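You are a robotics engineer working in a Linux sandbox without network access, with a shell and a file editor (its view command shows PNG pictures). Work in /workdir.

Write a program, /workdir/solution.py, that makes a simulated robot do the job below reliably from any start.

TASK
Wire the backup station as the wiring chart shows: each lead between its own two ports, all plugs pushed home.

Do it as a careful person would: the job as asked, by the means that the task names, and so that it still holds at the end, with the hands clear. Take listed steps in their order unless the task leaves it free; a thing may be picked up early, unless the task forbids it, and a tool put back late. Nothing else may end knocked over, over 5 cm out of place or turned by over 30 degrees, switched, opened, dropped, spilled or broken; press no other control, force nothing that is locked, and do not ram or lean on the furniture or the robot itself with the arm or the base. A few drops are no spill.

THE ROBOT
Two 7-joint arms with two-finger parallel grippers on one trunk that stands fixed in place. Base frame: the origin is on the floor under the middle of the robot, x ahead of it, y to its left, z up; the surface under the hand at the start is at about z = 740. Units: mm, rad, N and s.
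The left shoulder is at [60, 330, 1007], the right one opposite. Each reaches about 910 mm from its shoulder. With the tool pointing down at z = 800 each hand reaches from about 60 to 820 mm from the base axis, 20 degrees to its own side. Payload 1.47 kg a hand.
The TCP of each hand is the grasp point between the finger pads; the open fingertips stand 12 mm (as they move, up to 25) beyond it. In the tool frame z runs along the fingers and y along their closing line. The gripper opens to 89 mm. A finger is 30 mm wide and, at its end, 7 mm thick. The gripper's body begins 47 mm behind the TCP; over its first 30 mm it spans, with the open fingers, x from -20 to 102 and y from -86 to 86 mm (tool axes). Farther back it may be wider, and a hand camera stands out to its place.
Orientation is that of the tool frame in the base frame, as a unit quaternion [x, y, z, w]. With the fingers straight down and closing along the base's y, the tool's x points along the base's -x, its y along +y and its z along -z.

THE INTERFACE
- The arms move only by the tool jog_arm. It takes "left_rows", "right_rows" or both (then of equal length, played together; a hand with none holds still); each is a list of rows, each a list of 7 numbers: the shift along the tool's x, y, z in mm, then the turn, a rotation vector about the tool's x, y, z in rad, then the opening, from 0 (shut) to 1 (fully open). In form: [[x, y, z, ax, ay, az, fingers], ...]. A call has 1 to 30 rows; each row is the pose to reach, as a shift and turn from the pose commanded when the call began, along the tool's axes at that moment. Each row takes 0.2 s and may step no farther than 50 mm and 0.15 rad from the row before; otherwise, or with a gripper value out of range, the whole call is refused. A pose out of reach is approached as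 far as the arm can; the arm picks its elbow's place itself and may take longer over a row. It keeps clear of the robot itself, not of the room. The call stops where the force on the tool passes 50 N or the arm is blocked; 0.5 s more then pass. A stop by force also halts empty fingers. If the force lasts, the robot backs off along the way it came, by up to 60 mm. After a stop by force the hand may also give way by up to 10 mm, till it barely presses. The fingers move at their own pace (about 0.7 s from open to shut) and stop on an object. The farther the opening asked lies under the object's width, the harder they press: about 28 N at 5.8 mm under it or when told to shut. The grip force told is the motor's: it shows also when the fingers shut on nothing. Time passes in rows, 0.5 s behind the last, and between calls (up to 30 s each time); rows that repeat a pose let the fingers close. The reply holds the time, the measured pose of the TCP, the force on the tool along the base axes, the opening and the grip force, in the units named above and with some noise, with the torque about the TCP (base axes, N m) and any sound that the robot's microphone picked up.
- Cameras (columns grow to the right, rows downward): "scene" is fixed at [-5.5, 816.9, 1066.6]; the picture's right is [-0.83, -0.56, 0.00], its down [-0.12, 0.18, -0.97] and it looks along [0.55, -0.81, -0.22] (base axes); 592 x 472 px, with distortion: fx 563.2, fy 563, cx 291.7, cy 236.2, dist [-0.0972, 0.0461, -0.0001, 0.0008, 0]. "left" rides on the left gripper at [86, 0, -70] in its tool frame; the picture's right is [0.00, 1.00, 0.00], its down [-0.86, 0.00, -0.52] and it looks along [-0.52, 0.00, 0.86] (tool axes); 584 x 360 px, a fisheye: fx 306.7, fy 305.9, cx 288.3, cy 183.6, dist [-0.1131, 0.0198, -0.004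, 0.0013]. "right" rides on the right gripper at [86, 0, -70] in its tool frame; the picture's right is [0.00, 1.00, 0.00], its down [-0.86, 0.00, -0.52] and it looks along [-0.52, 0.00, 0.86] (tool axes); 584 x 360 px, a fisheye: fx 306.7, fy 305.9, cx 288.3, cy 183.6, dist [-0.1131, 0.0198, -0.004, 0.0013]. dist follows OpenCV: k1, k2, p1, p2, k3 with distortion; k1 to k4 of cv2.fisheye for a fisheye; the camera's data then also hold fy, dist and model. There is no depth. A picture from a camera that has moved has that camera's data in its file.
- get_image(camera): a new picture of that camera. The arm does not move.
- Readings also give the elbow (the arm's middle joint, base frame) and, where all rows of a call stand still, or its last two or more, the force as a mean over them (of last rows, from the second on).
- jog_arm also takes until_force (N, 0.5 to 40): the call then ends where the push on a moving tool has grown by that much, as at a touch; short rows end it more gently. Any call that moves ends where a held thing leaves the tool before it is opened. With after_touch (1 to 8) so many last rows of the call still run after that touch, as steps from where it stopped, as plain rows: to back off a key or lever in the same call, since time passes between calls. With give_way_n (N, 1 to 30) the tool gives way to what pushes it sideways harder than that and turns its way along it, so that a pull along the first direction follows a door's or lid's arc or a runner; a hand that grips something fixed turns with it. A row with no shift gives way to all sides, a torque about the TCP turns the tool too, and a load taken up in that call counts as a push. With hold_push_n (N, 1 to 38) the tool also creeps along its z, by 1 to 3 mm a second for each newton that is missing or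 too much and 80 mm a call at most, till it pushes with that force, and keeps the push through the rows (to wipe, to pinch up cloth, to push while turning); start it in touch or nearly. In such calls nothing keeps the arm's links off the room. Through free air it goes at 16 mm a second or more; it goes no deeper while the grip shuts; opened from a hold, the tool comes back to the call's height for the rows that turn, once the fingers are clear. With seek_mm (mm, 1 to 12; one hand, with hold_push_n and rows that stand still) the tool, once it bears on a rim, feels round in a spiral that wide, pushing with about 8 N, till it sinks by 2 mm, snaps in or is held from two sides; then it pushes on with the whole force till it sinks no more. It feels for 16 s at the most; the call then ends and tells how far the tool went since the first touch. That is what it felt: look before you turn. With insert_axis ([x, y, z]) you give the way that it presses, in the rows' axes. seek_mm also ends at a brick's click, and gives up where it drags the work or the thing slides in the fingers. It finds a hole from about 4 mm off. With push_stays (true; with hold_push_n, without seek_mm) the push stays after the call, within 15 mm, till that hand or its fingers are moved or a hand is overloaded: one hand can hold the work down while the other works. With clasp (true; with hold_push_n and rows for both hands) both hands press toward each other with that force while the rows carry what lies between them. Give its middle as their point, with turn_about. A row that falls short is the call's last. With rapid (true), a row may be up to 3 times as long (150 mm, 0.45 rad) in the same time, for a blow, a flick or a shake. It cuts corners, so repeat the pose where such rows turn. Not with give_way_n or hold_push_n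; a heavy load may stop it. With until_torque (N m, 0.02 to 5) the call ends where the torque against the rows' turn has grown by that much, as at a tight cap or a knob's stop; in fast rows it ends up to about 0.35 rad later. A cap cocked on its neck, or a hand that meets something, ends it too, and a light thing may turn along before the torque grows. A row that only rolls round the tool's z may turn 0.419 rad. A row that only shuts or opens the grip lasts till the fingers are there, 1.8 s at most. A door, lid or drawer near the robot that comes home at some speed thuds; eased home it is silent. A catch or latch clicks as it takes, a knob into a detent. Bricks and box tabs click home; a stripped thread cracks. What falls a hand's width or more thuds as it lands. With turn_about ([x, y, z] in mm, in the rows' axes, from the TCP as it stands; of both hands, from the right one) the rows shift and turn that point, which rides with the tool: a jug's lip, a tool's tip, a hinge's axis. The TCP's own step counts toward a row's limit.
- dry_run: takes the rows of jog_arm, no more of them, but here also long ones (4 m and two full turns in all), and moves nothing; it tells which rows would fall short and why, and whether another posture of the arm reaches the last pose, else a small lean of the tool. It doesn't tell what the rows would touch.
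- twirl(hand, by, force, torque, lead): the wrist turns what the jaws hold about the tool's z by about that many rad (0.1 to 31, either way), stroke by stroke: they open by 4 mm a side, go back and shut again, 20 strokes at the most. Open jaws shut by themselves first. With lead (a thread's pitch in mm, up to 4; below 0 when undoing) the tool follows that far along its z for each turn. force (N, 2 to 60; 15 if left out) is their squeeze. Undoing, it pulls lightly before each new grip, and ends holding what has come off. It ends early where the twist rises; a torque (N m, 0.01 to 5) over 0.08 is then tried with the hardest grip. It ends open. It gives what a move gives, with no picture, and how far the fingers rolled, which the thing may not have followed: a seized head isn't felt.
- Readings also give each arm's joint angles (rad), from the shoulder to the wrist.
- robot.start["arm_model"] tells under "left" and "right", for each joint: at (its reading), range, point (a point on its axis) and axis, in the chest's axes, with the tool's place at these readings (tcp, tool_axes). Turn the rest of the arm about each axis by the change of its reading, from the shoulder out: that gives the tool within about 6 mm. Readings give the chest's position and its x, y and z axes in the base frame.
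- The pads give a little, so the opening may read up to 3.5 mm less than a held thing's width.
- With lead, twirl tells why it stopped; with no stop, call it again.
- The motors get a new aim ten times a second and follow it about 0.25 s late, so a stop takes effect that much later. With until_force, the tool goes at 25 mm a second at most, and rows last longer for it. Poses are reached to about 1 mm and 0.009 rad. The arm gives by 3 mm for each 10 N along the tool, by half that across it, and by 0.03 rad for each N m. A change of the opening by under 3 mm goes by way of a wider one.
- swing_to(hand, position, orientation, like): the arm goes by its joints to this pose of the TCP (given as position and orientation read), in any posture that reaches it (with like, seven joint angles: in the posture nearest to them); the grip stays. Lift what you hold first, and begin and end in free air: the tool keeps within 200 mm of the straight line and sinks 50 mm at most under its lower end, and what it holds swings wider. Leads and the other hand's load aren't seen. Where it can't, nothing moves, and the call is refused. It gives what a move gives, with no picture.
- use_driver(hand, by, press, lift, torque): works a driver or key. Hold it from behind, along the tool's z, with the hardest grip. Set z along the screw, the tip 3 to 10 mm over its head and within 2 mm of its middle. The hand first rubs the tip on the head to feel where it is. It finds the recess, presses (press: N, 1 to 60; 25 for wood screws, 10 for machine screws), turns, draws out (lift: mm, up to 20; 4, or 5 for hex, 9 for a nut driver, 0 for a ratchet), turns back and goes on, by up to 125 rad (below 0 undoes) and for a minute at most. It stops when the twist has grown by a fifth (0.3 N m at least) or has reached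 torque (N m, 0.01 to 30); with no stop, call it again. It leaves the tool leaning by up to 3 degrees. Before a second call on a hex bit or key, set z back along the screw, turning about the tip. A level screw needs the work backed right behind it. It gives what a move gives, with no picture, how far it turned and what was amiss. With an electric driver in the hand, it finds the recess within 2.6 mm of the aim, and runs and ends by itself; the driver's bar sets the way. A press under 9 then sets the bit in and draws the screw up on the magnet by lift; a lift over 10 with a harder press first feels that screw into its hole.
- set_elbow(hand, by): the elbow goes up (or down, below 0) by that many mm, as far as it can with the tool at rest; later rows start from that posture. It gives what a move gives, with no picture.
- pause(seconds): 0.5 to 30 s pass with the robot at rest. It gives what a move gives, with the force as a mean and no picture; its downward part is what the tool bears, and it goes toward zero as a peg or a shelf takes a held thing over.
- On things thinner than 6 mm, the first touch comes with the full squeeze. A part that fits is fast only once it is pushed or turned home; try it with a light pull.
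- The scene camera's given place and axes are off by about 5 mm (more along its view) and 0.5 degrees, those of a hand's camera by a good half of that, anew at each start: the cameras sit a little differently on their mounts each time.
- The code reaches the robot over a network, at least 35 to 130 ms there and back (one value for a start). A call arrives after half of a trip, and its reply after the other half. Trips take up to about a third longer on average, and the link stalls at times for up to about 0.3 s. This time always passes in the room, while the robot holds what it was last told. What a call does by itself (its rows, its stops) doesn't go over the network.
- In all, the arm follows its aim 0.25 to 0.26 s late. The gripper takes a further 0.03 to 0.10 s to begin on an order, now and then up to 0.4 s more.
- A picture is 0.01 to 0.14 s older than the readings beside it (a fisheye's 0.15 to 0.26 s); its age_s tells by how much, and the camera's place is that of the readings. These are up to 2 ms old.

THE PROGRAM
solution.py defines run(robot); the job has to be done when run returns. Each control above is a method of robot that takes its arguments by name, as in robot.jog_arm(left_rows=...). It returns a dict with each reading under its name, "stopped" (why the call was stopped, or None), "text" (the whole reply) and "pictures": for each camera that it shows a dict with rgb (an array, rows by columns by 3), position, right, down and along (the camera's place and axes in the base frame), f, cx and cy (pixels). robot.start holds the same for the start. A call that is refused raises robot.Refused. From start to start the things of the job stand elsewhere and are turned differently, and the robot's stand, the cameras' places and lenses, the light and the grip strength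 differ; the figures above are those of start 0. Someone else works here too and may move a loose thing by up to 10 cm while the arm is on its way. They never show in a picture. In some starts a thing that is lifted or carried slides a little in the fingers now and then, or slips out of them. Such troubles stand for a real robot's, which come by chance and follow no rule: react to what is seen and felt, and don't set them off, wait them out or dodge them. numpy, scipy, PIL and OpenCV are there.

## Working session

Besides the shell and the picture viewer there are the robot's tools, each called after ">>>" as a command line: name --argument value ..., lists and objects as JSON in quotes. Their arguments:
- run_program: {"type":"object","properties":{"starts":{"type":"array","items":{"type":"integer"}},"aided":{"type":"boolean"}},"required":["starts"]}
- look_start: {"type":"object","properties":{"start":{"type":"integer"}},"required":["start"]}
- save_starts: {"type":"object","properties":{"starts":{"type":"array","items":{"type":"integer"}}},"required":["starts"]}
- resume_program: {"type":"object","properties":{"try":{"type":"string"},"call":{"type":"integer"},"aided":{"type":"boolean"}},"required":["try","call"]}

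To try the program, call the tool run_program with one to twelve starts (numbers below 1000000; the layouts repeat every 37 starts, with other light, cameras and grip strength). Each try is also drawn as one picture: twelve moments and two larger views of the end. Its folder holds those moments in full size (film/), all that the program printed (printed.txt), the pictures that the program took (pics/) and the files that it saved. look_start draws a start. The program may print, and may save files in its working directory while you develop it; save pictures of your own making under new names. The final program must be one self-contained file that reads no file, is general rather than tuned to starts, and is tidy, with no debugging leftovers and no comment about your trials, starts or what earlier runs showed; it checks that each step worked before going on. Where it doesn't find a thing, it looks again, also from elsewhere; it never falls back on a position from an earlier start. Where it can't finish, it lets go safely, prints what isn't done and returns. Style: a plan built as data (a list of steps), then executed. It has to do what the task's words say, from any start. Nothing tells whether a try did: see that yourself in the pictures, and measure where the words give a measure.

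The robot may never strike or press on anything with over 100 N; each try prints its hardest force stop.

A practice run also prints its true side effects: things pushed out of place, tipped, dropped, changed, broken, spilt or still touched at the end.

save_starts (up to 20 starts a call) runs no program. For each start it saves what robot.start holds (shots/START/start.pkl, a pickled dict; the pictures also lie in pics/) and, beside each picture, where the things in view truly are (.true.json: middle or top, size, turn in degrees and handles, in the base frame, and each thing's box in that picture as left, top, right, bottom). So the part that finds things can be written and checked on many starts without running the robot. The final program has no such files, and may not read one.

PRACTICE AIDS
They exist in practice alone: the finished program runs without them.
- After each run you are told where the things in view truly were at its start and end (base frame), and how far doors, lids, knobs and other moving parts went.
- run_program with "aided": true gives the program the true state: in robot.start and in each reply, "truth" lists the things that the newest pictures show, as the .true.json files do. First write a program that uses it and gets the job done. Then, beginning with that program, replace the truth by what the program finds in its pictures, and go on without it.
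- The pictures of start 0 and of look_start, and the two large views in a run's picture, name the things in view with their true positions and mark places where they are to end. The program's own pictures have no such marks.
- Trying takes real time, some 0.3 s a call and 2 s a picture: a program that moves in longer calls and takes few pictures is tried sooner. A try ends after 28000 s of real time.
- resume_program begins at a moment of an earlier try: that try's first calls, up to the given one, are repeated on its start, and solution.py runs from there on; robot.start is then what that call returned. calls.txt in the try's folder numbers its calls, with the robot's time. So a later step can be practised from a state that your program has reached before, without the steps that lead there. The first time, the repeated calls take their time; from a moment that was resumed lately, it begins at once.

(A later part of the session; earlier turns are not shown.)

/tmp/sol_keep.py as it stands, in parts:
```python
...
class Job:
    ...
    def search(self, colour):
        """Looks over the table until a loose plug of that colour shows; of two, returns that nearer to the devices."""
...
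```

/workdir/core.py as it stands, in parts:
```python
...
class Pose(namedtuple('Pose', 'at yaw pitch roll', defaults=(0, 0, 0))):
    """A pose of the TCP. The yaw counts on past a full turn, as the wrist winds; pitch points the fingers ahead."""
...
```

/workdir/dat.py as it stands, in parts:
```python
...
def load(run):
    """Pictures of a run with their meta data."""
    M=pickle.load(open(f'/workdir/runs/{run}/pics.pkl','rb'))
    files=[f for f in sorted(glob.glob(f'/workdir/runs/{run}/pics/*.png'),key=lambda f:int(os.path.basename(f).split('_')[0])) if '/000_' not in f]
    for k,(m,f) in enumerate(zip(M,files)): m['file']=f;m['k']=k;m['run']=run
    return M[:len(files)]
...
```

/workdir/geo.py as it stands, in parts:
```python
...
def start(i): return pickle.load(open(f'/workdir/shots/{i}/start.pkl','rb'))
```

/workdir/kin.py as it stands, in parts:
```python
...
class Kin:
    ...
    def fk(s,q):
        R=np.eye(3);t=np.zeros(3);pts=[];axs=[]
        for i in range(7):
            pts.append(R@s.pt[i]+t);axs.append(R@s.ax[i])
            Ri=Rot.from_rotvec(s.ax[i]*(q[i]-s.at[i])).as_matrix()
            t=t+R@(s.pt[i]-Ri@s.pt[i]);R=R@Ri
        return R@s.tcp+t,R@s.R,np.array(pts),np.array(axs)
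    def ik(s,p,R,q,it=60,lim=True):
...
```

```bash
cd /workdir; python - <<'E'
import re,glob,numpy as np
D=[];dry=[]
for f in sorted(glob.glob('runs/010_*/log.txt')):
    if 'start12' in f: continue
    o=None
    for l in open(f):
        m=re.match(r'\s+frame \[\s*(\S+)\s+(\S+)\s+(\S+)\s*\]',l)
        if m: o=np.array([float(x) for x in m.groups()])
        m=re.search(r' ([lr]) \[\s*(\S+)\s+(\S+)\s+(\S+)\s*\]y(\S+?)p(-?\d+)r.* ez(\d+) q7 (\S+)',l)
        if m and o is not None and float(m[4])<140:
            s=1 if m[1]=='l' else -1;p=o+[float(m[2]),float(m[3]),float(m[4])];b=np.degrees(np.arctan2(p[1]-330*s,p[0]-60))
            D.append((s,s*(float(m[5])-b),np.degrees(float(m[8])),int(m[7]),np.hypot(p[1]-330*s,p[0]-60)))
        if ' dry ' in l: dry.append((f[9:16],re.search(r'(left|right) hand would',l)[1],re.search(r'\(row \d+: ([^;(]*)',l)[1]))
D=np.array(D)
for s in (1,-1):
  for r0 in (300,450,550,650):
    for e in range(1000,1320,50):
        d=D[(D[:,0]==s)&(D[:,3]>=e)&(D[:,3]<e+50)&(D[:,4]>=r0)&(D[:,4]<r0+(150 if r0==300 else 100))]
        if len(d)>8: print(s,r0,e,len(d),'twist-q7',(d[:,1]-d[:,2]).mean().round(),(d[:,1]-d[:,2]).std().round(),'twist',d[:,1].min().round(),d[:,1].max().round())
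from collections import Counter
print(Counter(dry).most_common(20))
E
```

```text
1 300 1250 137 twist-q7 164.0 15.0 twist -13.0 166.0
1 300 1300 76 twist-q7 168.0 13.0 twist 1.0 267.0
1 450 1000 13 twist-q7 124.0 41.0 twist 72.0 214.0
1 450 1050 30 twist-q7 62.0 50.0 twist 69.0 311.0
1 450 1100 72 twist-q7 118.0 35.0 twist -33.0 311.0
1 450 1150 103 twist-q7 136.0 26.0 twist -32.0 300.0
1 450 1200 207 twist-q7 150.0 34.0 twist -32.0 317.0
1 450 1250 422 twist-q7 161.0 32.0 twist -12.0 338.0
1 550 1100 71 twist-q7 122.0 57.0 twist -10.0 177.0
1 550 1150 152 twist-q7 167.0 23.0 twist -24.0 366.0
1 550 1200 262 twist-q7 169.0 17.0 twist -24.0 366.0
1 550 1250 30 twist-q7 174.0 10.0 twist 4.0 337.0
1 650 1050 11 twist-q7 151.0 4.0 twist 20.0 38.0
1 650 1100 56 twist-q7 173.0 13.0 twist 21.0 278.0
1 650 1150 94 twist-q7 169.0 13.0 twist 20.0 176.0
-1 300 1200 21 twist-q7 174.0 23.0 twist 207.0 369.0
-1 300 1250 105 twist-q7 196.0 17.0 twist 207.0 370.0
-1 450 1150 28 twist-q7 185.0 35.0 twist 20.0 378.0
-1 450 1200 265 twist-q7 181.0 27.0 twist -9.0 381.0
-1 450 1250 269 twist-q7 186.0 17.0 twist -9.0 380.0
-1 550 1100 55 twist-q7 176.0 41.0 twist 8.0 383.0
-1 550 1150 116 twist-q7 183.0 32.0 twist -19.0 383.0
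-1 550 1200 204 twist-q7 187.0 20.0 twist -21.0 378.0
-1 550 1250 36 twist-q7 180.0 11.0 twist -10.0 367.0
-1 650 1050 18 twist-q7 191.0 20.0 twist 24.0 329.0
-1 650 1100 55 twist-q7 192.0 24.0 twist 24.0 382.0
[(('start24', 'right', 'joint 1, 7 at its end '), 113), (('start13', 'right', 'joint 1, 7 at its end '), 67), (('start21', 'left', 'the arm is stretched'), 15), (('start24', 'left', 'joint 1, 7 at its end '), 11), (('start15', 'left', 'joint 1, 7 at its end '), 8), (('start24', 'left', 'joint 1 at its end '), 7), (('start21', 'left', 'joint 6 at its end '), 4), (('start7/', 'left', 'joint 1 at its end '), 4), (('start24', 'left', 'joint 1, 3, 7 at its end '), 3), (('start7/', 'left', 'joint 3, 7 at its end '), 2), (('start21', 'right', 'joint 3, 7 at its end '), 1), (('start21', 'left', 'joint 7 at its end '), 1), (('start7/', 'right', 'the arm is stretched'), 1), (('start7/', 'left', 'joint 1, 7 at its end '), 1), (('start7/', 'right', 'joint 1 at its end '), 1), (('start7/', 'right', 'joint 1, 7 at its end '), 1)]
```

```bash
cd /workdir; cat kin.py | head -50; python - <<'E'
import pickle,numpy as np
np.set_printoptions(precision=2,suppress=True)
S=pickle.load(open('/workdir/shots/13/start.pkl','rb'))
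for h in('left','right'):
    M=S['arm_model'][h]
    for k in('at','range','point','axis'): print(h,k,np.round(np.array(M[k],float),2).tolist())
Q={h:[] for h in('left','right')}
for i in range(37):
    S=pickle.load(open(f'/workdir/shots/{i}/start.pkl','rb'))
    for h in Q: Q[h].append(S[h+'_joint angles'])
for h in Q: print(h);print(np.unique(np.round(np.array(Q[h]),1),axis=0))
E
grep -m3 -E ' dry ' runs/010_start13/log.txt; ls runs/010_start13 runs/010_start13/pics | head -20; head -c 600 runs/010_start13/pics/$(ls runs/010_start13/pics | grep json | sed -n 20p)
```

```text
import numpy as np
from geo import start
from scipy.spatial.transform import Rotation as Rot
from mot import ori
class Kin:
    def __init__(s,st,h):
        m=st['arm_model'][h]; s.at=np.array(m['at']); s.rng=np.array(m['range'])
        C=np.array(st['chest axes']).T; c=np.array(st['chest position'])
        s.pt=np.array(m['point'])@C.T+c; s.ax=np.array(m['axis'])@C.T; s.ax/=np.linalg.norm(s.ax,axis=1)[:,None]
        s.tcp=C@np.array(m['tcp'])+c; s.R=C@np.array(m['tool_axes']).T
    def fk(s,q):
        R=np.eye(3);t=np.zeros(3);pts=[];axs=[]
        for i in range(7):
            pts.append(R@s.pt[i]+t);axs.append(R@s.ax[i])
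            Ri=Rot.from_rotvec(s.ax[i]*(q[i]-s.at[i])).as_matrix()
            t=t+R@(s.pt[i]-Ri@s.pt[i]);R=R@Ri
        return R@s.tcp+t,R@s.R,np.array(pts),np.array(axs)
    def ik(s,p,R,q,it=60,lim=True):
        q=np.array(q,float)
        for _ in range(it):
            p0,R0,pts,axs=s.fk(q)
            e=np.r_[(p-p0)/300,Rot.from_matrix(R@R0.T).as_rotvec()]
            if np.linalg.norm(e)<1e-3: return q,True
            J=np.vstack([np.cross(axs,p0-pts).T/300,axs.T])
            d=J.T@np.linalg.solve(J@J.T+1e-3*np.eye(6),e)
            q=q+d*min(1,0.4/np.abs(d).max())
            if lim: q=np.clip(q,s.rng[:,0],s.rng[:,1])
        return q,False
if __name__=='__main__':
    np.set_printoptions(precision=2,suppress=True,linewidth=150)
    st=start(0);K=Kin(st,'right')
    print(K.fk([2.026, -1.606, -1.452, 2.318, -1.571, 1.602, -3.065])[:3])
    rg=np.random.default_rng(0)
    for p,yaw in [((470,-155,750),90),((520,-200,775),0)]:
        sols=[]
        for i in range(300):
            q,ok=K.ik(np.array(p),ori(yaw),rg.uniform(K.rng[:,0],K.rng[:,1]))
            if ok: sols.append(np.r_[q,K.fk(q)[2][3]])
        sols=np.array(sols); sols=sols[sols[:,-1]>1150]
        print(p,yaw); print(sols[np.argsort(sols[:,6])][::3])
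left at [0.86, -0.26, -0.19, 1.87, -0.05, 1.53, -2.46]
left range [[-3.05, 3.05], [-2.02, 2.06], [-3.05, 3.05], [-0.05, 3.16], [-3.05, 3.05], [-1.66, 3.11], [-3.05, 3.05]]
left point [[60.0, 330.0, 0.0], [60.0, 330.0, 0.0], [11.3, 386.6, 283.3], [51.2, 355.1, 296.5], [321.6, 139.9, 358.6], [321.6, 139.9, 358.6], [380.6, 91.9, 261.6]]
left axis [[0.0, 0.0, -1.0], [0.76, 0.65, 0.0], [0.17, -0.19, -0.97], [0.63, 0.78, -0.05], [-0.78, 0.63, 0.04], [0.63, 0.78, 0.0], [-0.0, -0.0, 1.0]]
right at [1.29, -0.73, -0.74, 2.19, -0.46, 1.54, -2.43]
right range [[-3.05, 3.05], [-2.02, 2.06], [-3.05, 3.05], [-0.05, 3.16], [-3.05, 3.05], [-1.66, 3.11], [-3.05, 3.05]]
right point [[60.0, -330.0, 0.0], [60.0, -330.0, 0.0], [6.7, -517.2, 219.1], [48.7, -498.9, 244.9], [331.9, -299.5, 302.6], [331.9, -299.5, 302.6], [389.4, -249.8, 205.6]]
right axis [[0.0, 0.0, 1.0], [-0.96, 0.27, 0.0], [-0.18, -0.64, 0.75], [-0.57, 0.69, 0.45], [0.76, 0.65, -0.03], [-0.65, 0.76, -0.0], [0.0, -0.0, -1.0]]
left
[[-1.1 -0.5  0.3  2.   0.2  1.6  2.4]
 [-0.9 -0.3  0.7  2.1  0.2  1.3  2.9]
 [ 0.6 -0.5 -0.3  2.1 -0.1  1.5 -2.8]
 [ 0.6 -0.5 -0.3  2.2 -0.1  1.5 -2.8]
 [ 0.6 -0.4 -0.3  2.1 -0.1  1.4 -2.7]
 [ 0.6 -0.4 -0.3  2.1 -0.1  1.5 -2.7]
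 [ 0.7 -0.3 -0.3  2.1 -0.1  1.3 -2.7]
 [ 0.7 -0.3 -0.2  2.1 -0.1  1.3 -2.7]
 [ 0.7 -0.3 -0.1  2.  -0.   1.4 -2.5]
 [ 0.7 -0.2 -0.2  2.1 -0.1  1.3 -2.7]
 [ 0.8 -0.2 -0.1  2.  -0.   1.4 -2.4]
 [ 0.9 -0.6 -0.7  2.3 -0.4  1.3 -2.8]
 [ 0.9 -0.6 -0.5  2.2 -0.3  1.4 -2.6]
 [ 0.9 -0.4 -0.3  2.1 -0.1  1.4 -2.5]
 [ 0.9 -0.3 -0.3  2.  -0.1  1.4 -2.5]
 [ 0.9 -0.3 -0.3  2.  -0.1  1.5 -2.5]
 [ 0.9 -0.3 -0.2  1.9 -0.1  1.5 -2.5]
 [ 0.9 -0.3 -0.2  1.9 -0.   1.5 -2.5]
 [ 0.9 -0.3 -0.2  2.  -0.1  1.4 -2.5]
 [ 0.9 -0.2 -0.4  1.9 -0.1  1.3 -2.6]
 [ 1.  -0.6 -0.6  2.  -0.3  1.6 -2.6]
 [ 1.  -0.3 -0.5  2.  -0.2  1.4 -2.6]
 [ 1.1 -0.5 -0.4  2.1 -0.2  1.5 -2.4]
 [ 1.1 -0.4 -0.4  2.  -0.2  1.5 -2.4]
 [ 1.1 -0.4 -0.4  2.  -0.2  1.6 -2.4]
 [ 1.1 -0.4 -0.4  2.  -0.1  1.5 -2.4]
 [ 1.2 -0.6 -0.5  2.  -0.3  1.6 -2.4]
 [ 1.3 -0.7 -0.8  2.2 -0.4  1.5 -2.4]
 [ 1.3 -0.7 -0.7  2.  -0.4  1.7 -2.4]
 [ 1.4 -0.9 -0.9  2.2 -0.6  1.6 -2.4]
 [ 1.4 -0.9 -0.7  2.1 -0.6  1.7 -2.3]
 [ 1.4 -0.9 -0.7  2.1 -0.6  1.8 -2.3]
 [ 1.4 -0.8 -0.8  2.2 -0.5  1.6 -2.3]
 [ 1.4 -0.7 -0.9  2.2 -0.5  1.4 -2.4]]
right
[[ 0.5 -0.1 -0.   1.9 -0.   1.3 -2.6]
 [ 0.5  0.   0.1  1.8  0.   1.3 -2.6]
 [ 0.5  0.1  0.2  1.8 -0.   1.3 -2.5]
 [ 0.6 -0.1 -0.1  2.  -0.   1.3 -2.6]
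 [ 0.7 -0.2  0.   2.   0.   1.4 -2.5]
 [ 0.7  0.3  0.1  1.5 -0.   1.3 -2.3]
 [ 0.8 -0.3 -0.1  1.9 -0.   1.5 -2.5]
 [ 0.8 -0.2 -0.3  2.1 -0.   1.2 -2.6]
 [ 0.8 -0.2 -0.1  1.9 -0.   1.5 -2.5]
 [ 0.8 -0.2 -0.1  2.  -0.   1.4 -2.5]
 [ 0.8 -0.1 -0.3  2.1 -0.   1.2 -2.6]
 [ 1.  -0.4 -0.3  2.  -0.1  1.5 -2.5]
 [ 1.  -0.2 -0.5  2.1 -0.1  1.2 -2.6]
 [ 1.1 -0.5 -0.4  2.  -0.2  1.6 -2.4]
 [ 1.1 -0.5 -0.4  2.1 -0.2  1.5 -2.4]
 [ 1.3 -0.8 -0.7  2.1 -0.5  1.6 -2.4]
 [ 1.3 -0.7 -0.7  2.  -0.4  1.6 -2.4]
 [ 1.3 -0.7 -0.7  2.2 -0.5  1.5 -2.4]
 [ 1.4 -0.7 -0.8  2.2 -0.5  1.4 -2.4]
 [ 1.4 -0.6 -0.8  2.1 -0.4  1.5 -2.4]
 [ 1.4 -0.6 -0.8  2.1 -0.4  1.6 -2.4]
 [ 1.4 -0.6 -0.8  2.2 -0.4  1.4 -2.4]
 [ 1.4 -0.5 -0.9  2.1 -0.4  1.4 -2.4]
 [ 1.4 -0.5 -0.8  2.  -0.4  1.5 -2.4]
 [ 1.4 -0.5 -0.8  2.1 -0.4  1.4 -2.4]
 [ 1.5 -0.5 -0.9  2.  -0.3  1.4 -2.4]
 [ 1.5 -0.5 -0.8  2.  -0.3  1.5 -2.4]
 [ 1.5 -0.4 -0.9  2.  -0.3  1.4 -2.4]
 [ 1.5 -0.4 -0.9  2.1 -0.3  1.3 -2.4]
 [ 1.5 -0.3 -0.9  2.  -0.2  1.4 -2.5]
 [ 1.5 -0.3 -0.9  2.1 -0.3  1.3 -2.5]]
      #77 dry right hand would fall short: row 6, 7 (row 6: joint 1, 7 at its end (1 is at the shoulder); short by 59.0 mm and 0.436 rad; another posture of the arm reaches the last po
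      #78 dry right hand would fall short: row 6, 7 (row 6: joint 1, 7 at its end (1 is at the shoulder); short by 57.0 mm and 0.401 rad; another posture of the arm reaches the last po
      #79 dry right hand would fall short: row 6, 7 (row 6: joint 1, 7 at its end (1 is at the shoulder); short by 62.0 mm and 0.454 rad; another posture of the arm reaches the last po
runs/010_start13:
calls.txt
film
film.png
log.txt
pics
pics.pkl
printed.txt
solution.py

runs/010_start13/pics:
000_left.json
000_left.png
000_right.json
000_right.png
000_scene.json
000_scene.png
005_left.json
005_left.png
008_left.json
{"position": [566.8, -294.6, 935.3], "right": [-0.9776, 0.2107, -0.0036], "down": [0.1784, 0.8361, 0.5188], "along": [0.1124, 0.5064, -0.855], "f": 306.7, "cx": 288.3, "cy": 183.6, "fy": 305.9, "dist": [-0.1131, 0.0198, -0.004, 0.0013], "model": "fisheye", "age_s": 0.194}
```

```bash
cd /workdir; cat > t10.py <<'E'
import core as C, numpy as np
from kin import Kin
from geo import start
np.set_printoptions(precision=1,suppress=True,linewidth=170)
st=start(0);K=Kin(st,'left');rg=np.random.default_rng(0)
for p in ((450,100,930),(400,0,930),(500,200,930)):
    b=np.degrees(np.arctan2(p[1]-330,p[0]-60));print(p,round(b))
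    for tw in (-90,-60,-30,0,30,60,90):
        R=C.Pose(np.zeros(3),b+tw,98).axes;S=[]
        for i in range(60):
            q0=np.array([rg.uniform(-1,2),rg.uniform(-1,1),rg.uniform(-1.5,1.5),2,rg.uniform(-1,1),rg.uniform(-.5,1.5),rg.choice([-2.5,2.5])])
            q,ok=K.ik(np.array(p),R,q0,40)
            if ok and K.fk(q)[2][3][2]>1120 and abs(q[4])<2: S.append(q)
        S=np.array(S)
        o=''
        for s in(-1,1):
            d=S[S[:,6]*s>0] if len(S) else []
            if len(d):
                m=np.minimum(d-K.rng[:,0],K.rng[:,1]-d).min(1);o+=f' | {len(d)} {d[m.argmax()]}'
            else: o+=' | -'
        print('  ',tw,o)
E
python t10.py
```

```text
(450, 100, 930) -31
   -90  | - | 15 [-0.4  0.8  0.5  1.9  1.   1.8  0.7]
   -60  | 8 [-0.4  1.   0.5  2.  -1.8 -1.4 -2.9] | 6 [ 0.2  0.4 -0.2  2.3  1.6  1.8  0.4]
   -30  | - | 2 [-0.5  0.9  0.5  2.6 -1.2 -1.4  2.8]
   0  | - | -
   30  | 4 [ 1.6  0.9 -0.5  2.6  1.2 -1.4 -2.7] | 1 [-0.7 -1.1  1.8  2.7 -1.9  0.6  0.2]
   60  | 8 [ 1.2  0.4 -0.1  2.3 -1.5  1.7 -0.4] | 4 [ 1.3  0.9 -0.3  2.   1.7 -1.5  2.9]
   90  | 11 [ 1.4  0.7 -0.4  1.9 -1.   1.8 -0.6] | -
(400, 0, 930) -44
   -90  | - | 7 [-0.2  0.8  0.5  1.8  1.   1.7  0.7]
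   -60  | 7 [-0.1  1.   0.4  1.9 -1.8 -1.4 -2.9] | 13 [0.  0.5 0.2 2.3 1.5 1.6 0.4]
   -30  | - | -
   0  | - | -
   30  | 2 [ 1.4  0.8 -0.2  2.5  1.  -1.7 -3. ] | -
   60  | 7 [ 1.4  0.4 -0.1  2.3 -1.6  1.7 -0.4] | 7 [ 1.4  1.  -0.2  1.9  1.6 -1.6  2.9]
   90  | 7 [ 1.6  0.8 -0.4  1.8 -1.   1.8 -0.7] | -
(500, 200, 930) -16
   -90  | - | 14 [-0.6  0.8  0.4  1.9  1.   1.8  0.7]
   -60  | 9 [-0.6  1.   0.4  2.  -1.8 -1.4 -2.9] | 9 [-0.3  0.4  0.   2.3  1.6  1.7  0.4]
   -30  | - | 4 [-0.9  1.   0.7  2.6 -1.2 -1.2  2.7]
   0  | - | -
   30  | 3 [ 1.5  1.  -0.7  2.6  1.2 -1.3 -2.7] | -
   60  | 3 [ 0.9  0.4  0.   2.3 -1.6  1.7 -0.4] | 7 [ 1.2  1.  -0.4  2.   1.8 -1.4  2.9]
   90  | 12 [ 1.2  0.8 -0.4  1.9 -1.   1.8 -0.7] | -
```

```bash
cd /workdir && ls && cat mk.sh && wc -l src/* && cat src/a_model.py
```

```text
__pycache__
boxes.py
cal.pkl
chk.py
core.py
crops.py
dat.py
det.pkl
dev.py
dv.py
ed.py
ev.py
exp1.py
fing.py
geo.py
kin.py
lay.pkl
lay.py
lg.py
m.py
mk.sh
mont.py
mot.py
pics
rowfind.py
rows.pkl
runs
shots
solution.py
src
st.py
start0
t1.py
t10.py
t2.py
t3.py
t4.py
t5.py
t6.py
t7.py
t8.py
t9.py
top.py
tv.py
v
#!/bin/bash
# mk.sh final | dev
cd /workdir
cat src/a_model.py src/b_vision.py src/c_hand.py src/d_plan.py src/e_job.py > core.py
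cp core.py solution.py
[ "$1" = dev ] && cat dev.py >> solution.py
python -m py_compile solution.py && wc -l core.py
   81 src/a_model.py
  362 src/b_vision.py
  143 src/c_hand.py
  150 src/d_plan.py
  441 src/e_job.py
 1177 total
"""Wires the backup station as its chart shows.

All work is done in the station's frame: x runs into the devices from the plane of their ports, y along the row
to the left, z up from the table. Lengths are in mm, angles in degrees unless a name says otherwise.
"""
import functools
import itertools
import time
from collections import namedtuple

import cv2
import numpy as np
from scipy.ndimage import map_coordinates
from scipy.spatial.transform import Rotation

# ---------------------------------------------------------------- the station and its leads

Kind = namedtuple('Kind', 'width height length tip tip_width tip_height round')
USB = Kind(17, 11, 30, 11, 12, 4.6, False)
VIDEO = Kind(21, 11, 30, 11, 14, 4.6, False)
DC = Kind(12, 12, 30, 12, 5.5, 5.5, True)
SLEEVE = 9  # length of the sleeve between a plug's body and its cable
LEADS = {'red': DC, 'black': DC, 'white': VIDEO, 'yellow': USB, 'blue': USB}

Port = namedtuple('Port', 'name y kind')
PORTS = [
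    Port('card station DATA', 375, USB), Port('desk drive DATA', 255, USB),
    Port('hub USB 1', 153, USB), Port('hub USB 2', 91, USB),
    Port('hub VIDEO', 29, VIDEO), Port('hub DC IN', -33, DC),
    Port('monitor VIDEO', -140, VIDEO), Port('monitor DC IN', -210, DC),
    Port('power station 19 V', -314, DC), Port('power station 12 V', -376, DC),
]
PORT_HEIGHT = 36

# Boxes as spans in x, y and z: the devices, the monitor's screen, a handle and the back rail.
FIXTURES = [
    ((0, 114), (321, 433), (0, 93)), ((0, 114), (223, 291), (0, 133)), ((0, 114), (-65, 189), (0, 83)),
    ((0, 114), (-247, -103), (0, 71)), ((0, 114), (-409, -283), (0, 121)), ((25, 70), (-247, -103), (0, 153)),
    ((40, 62), (-397, -295), (0, 151)), ((110, 137), (-468, 468), (0, 36)),
]
WALL = ((165, 900), (-2000, 2000), (0, 2000))
TABLE = np.array([(-260, 160), (-635, 635)])
TABLE_Z = 740  # about; a touch tells it better

# ---------------------------------------------------------------- the hand

FULL_OPENING = 89
EYE = np.array([86., 0, -70])
EYE_AXES = np.array([[0, 1, 0], [-0.8552, 0, -0.5183], [-0.5183, 0, 0.8552]])
SHOULDER = np.array([60., 330, 0])  # the left one, from the chest
# Boxes in the tool's frame: the gripper's body in two parts, its drive, the camera and the wrist.
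HAND_BOXES = [
    ((-22, 22), (-55, 55), (-77, -47)), ((-35, 35), (-62, 62), (-130, -77)), ((-60, -35), (-35, 35), (-130, -85)),
    ((35, 107), (-25, 25), (-110, -62)), ((-50, 50), (-50, 50), (-200, -130)),
]
FINGERS_DOWN = np.diag([-1., 1, -1])
UP = np.array([0, 0, 1.])


def heading(yaw):
    return np.array([np.cos(np.radians(yaw)), np.sin(np.radians(yaw)), 0])


def wrap(angle):
    return (angle + 180) % 360 - 180


def corners(*spans):
    return np.array(list(itertools.product(*spans)), float)


def finger_length(opening):
    """How far the fingertips stand beyond the TCP."""
    return float(np.interp(opening, [0, 20, 40, 60, 75, 89], [24.6, 24.8, 23.8, 20.8, 17, 12]))


def finger_boxes(opening):
    """The pads, fingers and knuckles as boxes in the tool's frame."""
    half, end = opening / 2, finger_length(opening)
    parts = [(7.5, end - 18, end), (14, end - 48, end - 16), (26, end - 62, end - 42), (42, end - 85, end - 60)]
    return [((-15, 15), (side * half, side * (half + thick)), (z0, z1)) for side in (-1, 1) for thick, z0, z1 in parts]
```

```bash
cd /workdir && cat src/e_job.py
```

```text
# ---------------------------------------------------------------- the job

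SURVEY = [(-125, 330), (-125, -90)]  # spots to look at, which together show the whole table
SEARCH = [(-125, -370), (-125, 120), (-20, 530), (-20, -510)]
CLEAR = 0.5  # the score of a sighting that can be trusted
FRONT_STRIP = -72  # a plug that lies nearer to the devices is hard to take


class Job:
    """What is known of the station, and the steps that wire it."""

    def __init__(self, robot):
        self.rig = Rig(robot)
        self.hands = [Hand(self.rig, name) for name in ('left', 'right')]
        self.parked = set()
        self.bezels = []
        self.chart = None
        self.filled = set()
        self.sightings = {colour: [] for colour in LEADS}
        self.duds = []  # sightings at which the fingers found no plug
        self.clutter = np.ones(np.ptp(TABLE, axis=1), np.float32)
        self.load = None  # the hand that holds a plug, the plug as it lay, and the pose that it was taken in
        self.setbacks = 0
        self.chance = np.random.default_rng(0)

    def varied(self, cost):
        """A cost, blurred the more the oftener a step went wrong, so that other ways get their turn."""
        return cost + self.chance.uniform(0, 15 * max(0, self.setbacks - 0.5))

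    # -------- getting about

    @property
    def boxes(self):
        return FIXTURES + [seated_box(port) for port in self.filled]

    def set_frame(self, frame):
        turn = frame.yaw - self.rig.frame.yaw
        self.rig.frame = frame
        for hand in self.hands:
            hand.aim = hand.aim._replace(yaw=hand.aim.yaw - turn)
            hand.aim = hand.pose

    def travel(self, hand, goal, step=45):
        self.make_room(hand)
        self.parked.discard(hand)
        hand.go(*route(hand.aim, goal, hand.opening, self.boxes), step=step)

    def park(self, hand):
        if hand not in self.parked:
            frame = self.rig.frame
            rest = Pose(frame.point([300, hand.side * 500, frame.origin[2] + 260]),
                        hand.side * np.clip(hand.side * (hand.aim.yaw + frame.yaw), 35, 380) - frame.yaw)
            hand.go(*route(hand.aim, rest, hand.opening, self.boxes))
            self.parked.add(hand)

    def make_room(self, hand):
        """Gets the other hand out of this one's way."""
        self.park(next(other for other in self.hands if other is not hand))

    def cheapest(self, options, way_of):
        """Of (cost, hand, choice) options, the cheapest whose way its arm can follow; None if there is none."""
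        for _, hand, choice in sorted(options, key=lambda o: self.varied(o[0]) + 8 * (o[1] in self.parked))[:24]:
            self.make_room(hand)
            if hand.can_follow(way_of(hand, choice)):
                return hand, choice
        return None, None

    def go_to_look(self, choices):
        """Brings the hand that suits best to one of some (cost, pose) choices; returns it, or None if none can."""
        options = [(cost + hand.effort(goal) + np.linalg.norm(goal.at - hand.aim.at) / 40, hand, goal)
                   for cost, pose in choices for hand in self.hands for goal in hand.windings(pose)]
        hand, goal = self.cheapest(options, lambda h, goal: route(h.aim, goal, h.opening, self.boxes))
        if hand:
            self.travel(hand, goal)
        return hand

    # -------- looking

    def note_bezels(self, picture):
        self.bezels += [(*self.rig.frame.to_base([x, y, 0])[:2], weight) for x, y, weight in find_bezels(picture)]

    def fit_frame(self):
        middle, yaw, count = fit_row(self.bezels)
        if count >= 6:
            self.set_frame(Frame((*middle, self.rig.frame.origin[2]), yaw))
        return count >= 6

    def find_station(self):
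        shifts = {hand.name: hand.mount_shift for hand in self.hands}
        for name, data in self.rig.robot.start['pictures'].items():
            self.note_bezels(Picture(data, self.rig.frame, shifts.get(name, (0, 0, 0))))
        for hand, (aside, turn) in itertools.product(self.hands, ((200, 25), (350, 50))):
            if self.fit_frame():
                return
            for pose in hand.windings(Pose(np.array([330, hand.side * aside, 300]), hand.side * turn, 15))[:1]:
                hand.go(pose)
                self.note_bezels(hand.picture())
        if not self.fit_frame():
            raise Setback('the row of ports is not to be seen')

    def read_chart(self):
        for x, y, pitch in ((-140, 45, 58), (-260, 45, 40), (-160, 110, 55), (-160, -20, 55)):
            hand = self.go_to_look([(0, Pose(np.array([x, y, 290]), 0, pitch))])
            self.chart = hand and read_chart(hand.picture())
            if self.chart:
                return
        raise Setback('the chart can not be read')

    def loose_count(self, colour):
        return 2 - sum(self.chart[port] == colour for port in self.filled)

    def loose_plugs(self, colour):
        return self.sightings[colour][:self.loose_count(colour)]

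    def look(self, hand):
        """Takes a picture of the table, and notes the open ports, the loose plugs and the clutter in it."""
        picture = hand.picture()
        for port in self.filled & open_ports(picture).keys():
            print(f'{port.name} is open again')
            self.filled.remove(port)
        view = TopView(picture, self.boxes)
        rows, columns = np.nonzero(view.valid)
        self.clutter[tuple((np.c_[rows, columns] + view.corner - TABLE[:, 0]).T)] = view.clutter[rows, columns]
        for colour in filter(self.loose_count, LEADS):
            unseen = [plug for plug in self.sightings[colour] if not view.shows(plug.at)]
            seen = [plug._replace(score=plug.score - 0.08 * sum(plug.distance(dud) < 10 for dud in self.duds))
                    for plug in view.plugs(colour)]
            self.sightings[colour] = clearest(unseen + seen, 18)
        return view

    def look_over(self, spot):
        hand = self.go_to_look(viewpoints(*spot))
        return hand and self.look(hand)

    def survey(self):
        first_guess = self.rig.frame
        self.sightings = {colour: [] for colour in LEADS}
        for view in filter(None, map(self.look_over, SURVEY)):
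            self.note_bezels(view.picture)
        if not self.fit_frame() or np.linalg.norm(self.rig.frame.origin - first_guess.origin) > 6:
            raise Setback('the row of ports is not where it seemed to be')

    def check_ports(self):
        """Looks along the whole row for ports that have come open."""
        for y in (300, 70, -130, -300):
            self.look_over((-90, y))

    def search(self, colour):
        """Looks over the table until a loose plug of that colour shows; of two, returns that nearer to the devices."""
        ports_y = [port.y for port in PORTS if self.chart[port] == colour]
        x, y = next((plug.at[:2] for plug in self.sightings[colour]), (-125, np.mean(ports_y)))
        spots = [(np.clip(x - 40, -125, -20), y)] + sorted(SURVEY + SEARCH, key=lambda spot: abs(spot[1] - y))
        for count, spot in enumerate(spots):
            if any(plug.score > CLEAR - 0.03 * count for plug in self.loose_plugs(colour)):
                break
            self.look_over(spot)
        plugs = self.loose_plugs(colour)
        if not plugs:
            raise Setback(f'no loose {colour} plug is to be seen')
        return max((plug for plug in plugs if plug.score > 0.55 * plugs[0].score or plug is plugs[0]),
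                   key=lambda plug: plug.at[0] + self.varied(0) * 2)

    def free_spots(self, near):
        """Places on the table in front of the row, the barest and nearest first."""
        crowding = cv2.filter2D(self.clutter, -1, disc(36).astype(np.float32))
        spots = corners(range(-205, -93, 16), range(-480, 541, 20), (0,))
        costs = [crowding[tuple((spot[:2] - TABLE[:, 0]).astype(int))] + 1.2 * np.linalg.norm((spot - near)[:2])
                 for spot in spots]
        return spots[np.argsort(costs)]

    def feel_table(self):
        """Finds the table's height by a light touch on a bare spot."""
        near = next(hand.aim.at for hand in self.hands if hand not in self.parked)
        hand = self.go_to_look((rank, Pose(spot + UP * 95)) for rank, spot in enumerate(self.free_spots(near)[:30]))
        if not hand:
            raise Setback('no hand reaches a bare spot')
        hand.opening = 30
        hand.go(hand.aim.at_height(60))
        if all(hand.move(hand.aim.at_height(z), step, until_force=4) for z, step in ((32, 5), (18, 1.2), (0, 2))):
            raise Setback('the table was not felt')
        error = hand.pose.at[2] - finger_length(hand.opening)
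        hand.go(hand.aim.at_height(95))
        self.set_frame(Frame(self.rig.frame.origin + UP * error, self.rig.frame.yaw))

    # -------- taking plugs

    def choose_grip(self, plug, port):
        """The best grip; one that can't go on to the port is charged for the second grip that it makes necessary."""
        def way_of(hand, grip):
            way = route(hand.aim, grip.pose, grip.opening, self.boxes)
            if grip.home:
                way += [grip.pose.at_height(95), grip.home.moved([-45, 0, 35]), grip.home.moved(OVERREACH)]
            return way

        handy = plug._replace(at=np.array([-150, port.y if port else 0, plug.at[2]]), yaw=0)
        detour = 50 + min(direct_cost(self.hands, handy, port, self.boxes), 100)
        _, grip = self.cheapest([(cost + detour * (not grip.home), grip.hand, grip)
                                 for cost, grip in grips(self.hands, plug, port, self.boxes)], way_of)
        if not grip:
            raise Setback(f'no grip reaches the {plug.colour} plug')
        return grip

    def look_closely(self, plug, grip):
        """Looks from just above a grip; returns the view and the plug as it lies now."""
        hand, pose = grip.hand, grip.pose.at_height(125)._replace(pitch=max(grip.pose.pitch - 8, 0))
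        while clearance(pose, grip.opening, self.boxes) < 12:
            pose = pose.moved(UP * 15)
        hand.opening = grip.opening
        self.travel(hand, pose if hand.strain(pose) < 20 else pose._replace(pitch=grip.pose.pitch))
        view = self.look(hand)
        near = [other for other in self.sightings[plug.colour] if view.shows(other.at) and other.distance(plug) < 150]
        if not near:
            self.sightings[plug.colour] = [other for other in self.sightings[plug.colour] if other.distance(plug) > 30]
            raise Setback(f'the {plug.colour} plug is not where it was seen')
        return view, min(near, key=lambda other: other.distance(plug) - 150 * other.score)

    def lower(self, hand, goal):
        """Comes down gently on a pose; returns how far above it the hand was stopped."""
        hand.settle()
        arrived = hand.move(goal, step=2, until_force=4)
        if arrived and hand.pose.at[2] > goal.at[2] + 0.8:
            hand.aim = goal.at_height(hand.pose.at[2])
            arrived = hand.move(goal, step=1, until_force=4)
        if not arrived:
            hand.go(hand.aim.moved(UP * 0.8))
        return hand.pose.at[2] - goal.at[2]

    def grasp(self, plug, grip, shift):
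        """Comes down by a shift off the grip, slides to it, shuts on the plug and draws it back to that place."""
        hand, off = grip.hand, shift * heading(grip.pose.yaw)
        self.travel(hand, grip.pose.moved(off + UP * 17))
        if self.lower(hand, grip.pose.moved(off)) > 6:
            raise Setback(f'a finger came down on something beside the {plug.colour} plug')
        if shift and not hand.move(grip.pose.at_height(hand.aim.at[2]), step=5, until_force=12):
            raise Setback(f'the fingers can not slide along the {plug.colour} plug')
        hand.set_opening(0)
        self.load = hand, plug._replace(yaw=hand.pose.yaw - grip.turn), hand.pose
        self.sightings[plug.colour] = [other._replace(score=0.6 * other.score) for other in self.sightings[plug.colour]
                                       if other.distance(plug) > 10]
        width, excess = hand.width, hand.width - span_across(plug, grip.turn)
        if grip.turn % 180 == 0 and not plug.kind.round and abs(width - plug.kind.height) < 1.5:
            self.tip_over()
            raise Setback(f'the {plug.colour} plug stood on its edge')
        if not (-2.5 < excess < 1.6 if grip.turn == 0 else -15 < excess < 4):
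            if excess < 0:
                self.duds.append(plug)
            self.let_go()
            raise Setback(f'the grip on the {plug.colour} plug reads {width:.1f} mm')
        if shift:
            hand.go(hand.aim.moved(off + UP * 3), step=10)

    def take(self, plug, port):
        """Looks at a plug until it lies as expected, and grasps it; returns the grip."""
        for _ in range(3):
            expected = plug
            view, plug = self.look_closely(plug, self.choose_grip(plug, port))
            if plug.distance(expected) < 40 and abs(wrap(plug.yaw - expected.yaw)) < 30:
                break
        grip = self.choose_grip(plug, port)
        _, grip.hand.opening, shift = min(landings(view, plug, grip, self.boxes), key=lambda way: self.varied(way[0]))
        self.grasp(plug, grip, shift)
        return grip

    # -------- moving the held plug

    def carry(self, goal):
        hand = self.load[0]
        width = hand.width
        hand.go(hand.aim.at_height(max(hand.aim.at[2], 80)), step=15)
        if np.linalg.norm(hand.force) > 4.5:
            raise Setback('the plug is caught')
        self.travel(hand, goal, step=25)
        if abs(hand.width - width) > 2.5:
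            raise Setback('the plug has slipped')

    def let_go(self):
        hand, self.load = self.load[0], None
        hand.set_opening(max(hand.width + 11, 22))
        hand.go(hand.aim.moved(-38 * hand.aim.axes[:, 2]))

    def tip_over(self):
        """Leans a plug that is held on its edge over, so that it falls flat."""
        hand, plug, taken = self.load
        leaning = [pose_to_bring(plug, taken, plug._replace(at=plug.at + UP * 12), roll) for roll in (45, -45)]
        options = [(hand.strain(pose), hand, pose) for pose in leaning if clearance(pose, 22, self.boxes) > 5]
        _, pose = self.cheapest(options, lambda _, pose: [pose])
        if pose:
            hand.go(taken.moved(UP * 12), pose, step=10)
        self.let_go()

    def draw_out(self, port):
        """Drags the held plug along the table, away from the devices, which also pushes its neighbours on."""
        hand, plug, _ = self.load
        places = [plug._replace(at=np.array([x, *plug.at[1:]]), yaw=plug.yaw + 12) for x in (-82, -97, -112, -127)]
        laid = min(places, key=lambda laid: min(direct_cost(self.hands, laid, port, self.boxes), 200) - laid.at[0] / 3)
        goal = hand.aim.moved(laid.at - plug.at + UP)
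        if hand.move(goal.moved([-16, 0, 0]), step=5, until_force=12):
            hand.go(goal, step=10)
        self.let_go()
        self.sightings[plug.colour].insert(0, laid._replace(score=0.8))

    def put_down(self, port=None):
        """Lays the held plug on a bare spot from which it can go to a port."""
        hand, plug, taken = self.load
        near = plug.at if port is None else np.array([plug.at[0], (3 * plug.at[1] + port.y) / 4, 0])
        options = []
        for rank, spot in enumerate(self.free_spots(near)[:60]):
            for yaw, strangeness in ((plug.yaw, 0), (wrap(plug.yaw) / 2, 8), (0, 16)):
                laid = plug._replace(at=spot + UP * plug.kind.height / 2, yaw=yaw, score=0.8)
                poses = [pose for pose in hand.windings(pose_to_bring(plug, taken, laid))
                         if abs(pose.yaw - hand.aim.yaw) < 200 and clearance(pose, hand.width + 11, self.boxes) > 5]
                onward = direct_cost(self.hands, laid, port, self.boxes) if poses else np.inf
                options += [(onward + strangeness + hand.effort(pose) + 2 * rank, hand, (laid, pose))
                            for pose in poses if onward < np.inf]
            if sum(cost < 40 for cost, _, _ in options) >= 4:
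                break
        _, choice = self.cheapest(options, lambda h, choice: route(h.aim, choice[1], h.opening, self.boxes))
        if not choice:
            raise Setback(f'there is no place to lay the {plug.colour} plug')
        laid, pose = choice
        self.carry(pose.moved(UP * 12))
        self.lower(hand, pose)
        self.let_go()
        self.sightings[plug.colour].insert(0, laid)

    def insert(self, port, grip):
        hand, plug, taken = self.load
        home = pose_to_bring(plug, taken, seated(plug.colour, port), grip.home.roll)._replace(yaw=grip.home.yaw)
        self.carry(home.moved([-42, 0, 0]))
        nearby = [(abs(other.y - port.y), off) for other, off in open_ports(hand.picture()).items()]
        home = home.moved([0, min(nearby + [(130, 0)])[1], 0])
        for seek in (5, 9):
            hand.go(home.moved([-plug.kind.tip - 7, 0, 0]))
            hand.settle()
            hand.jog([hand.aim] * 5, hold_push_n=20, seek_mm=seek, insert_axis=hand.aim.axes[0].tolist())
            hand.aim = hand.pose
            if 'heard: snap' in self.rig.reply['text']:
                self.filled.add(port)
                self.let_go()
                return
            hand.go(hand.aim.moved([-16, 0, 0]), step=5)
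            if hand.width < plug.kind.width - 3:
                break
        hand.go(hand.aim.moved([-25, 0, 0]))
        raise Setback(f'the {plug.colour} plug did not go into {port.name}')

    # -------- the steps of wiring

    def clear_port(self, port):
        """Draws out the plugs of other leads that would be out of reach under a plug in that port."""
        for colour in LEADS:
            for plug in self.loose_plugs(colour):
                if (colour != self.chart[port] and plug.score > 0.4
                        and plug.at[0] > FRONT_STRIP and abs(plug.at[1] - port.y) < 75):
                    self.take(plug, None)
                    self.draw_out(None)

    def connect(self, port):
        """Brings a loose plug of the chart's colour to a port, by way of a better place if need be."""
        colour = self.chart[port]
        for _ in range(3):
            grip = self.take(self.search(colour), port)
            if grip.home:
                self.insert(port, grip)
                return
            if self.load[1].at[0] > FRONT_STRIP:
                self.draw_out(port)
            else:
                self.put_down(port)
        raise Setback(f'no grip takes the {colour} plug to {port.name}')

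    def recover(self):
        """Lays down what is held, and lifts the hands off the table."""
        if self.load:
            self.load[0].set_opening(0)
        if self.load and self.load[0].width > 6:
            try:
                self.put_down()
            except Setback as setback:
                print(f'while laying a plug down: {setback}')
        if self.load:
            hand, _, taken = self.load
            if hand.width > 6:
                hand.move(hand.aim.at_height(taken.at[2]), step=4, until_force=6)
            self.let_go()
        for hand in self.hands:
            if hand.aim.at[2] < 95:
                hand.move(hand.aim.at_height(95))

    def withdraw(self):
        for hand in self.hands:
            self.park(hand)


# ---------------------------------------------------------------- the plan

PREPARATION = [('find_station',), ('read_chart',), ('survey',), ('feel_table',)]
ROUNDS = 3


def wiring_steps(job):
    """The steps for all open ports, lead by lead and the right-hand port first, and a check of the whole row."""
    ports = [port for colour in lead_order(job.chart, job.sightings) for port in reversed(PORTS)
             if job.chart[port] == colour and port not in job.filled]
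    return [(action, port) for port in ports for action in ('clear_port', 'connect')] + [('check_ports',)]


def execute(job, step, tries=4):
    """Runs one step, again if it goes wrong; tells whether it was done."""
    action, *ports = step
    for job.setbacks in range(tries):
        try:
            getattr(job, action)(*ports)
            return True
        except Setback as setback:
            print(f'{action}: {setback}')
        try:
            job.recover()
        except Setback as setback:
            print(f'recover: {setback}')
        if ports and ports[0] in job.filled:
            return True
    return False


def run(robot):
    job = Job(robot)
    if not all(execute(job, step) for step in PREPARATION):
        print('Not done: nothing is wired.')
        return
    for _ in range(ROUNDS):
        if len(job.filled) < len(PORTS):
            for step in wiring_steps(job):
                execute(job, step)
    execute(job, ('withdraw',))
    for port in PORTS:
        if port not in job.filled:
            print(f'Not done: the {job.chart[port]} lead is not in {port.name}.')
    print(f'{len(job.filled)} of {len(PORTS)} plugs are home.')
```

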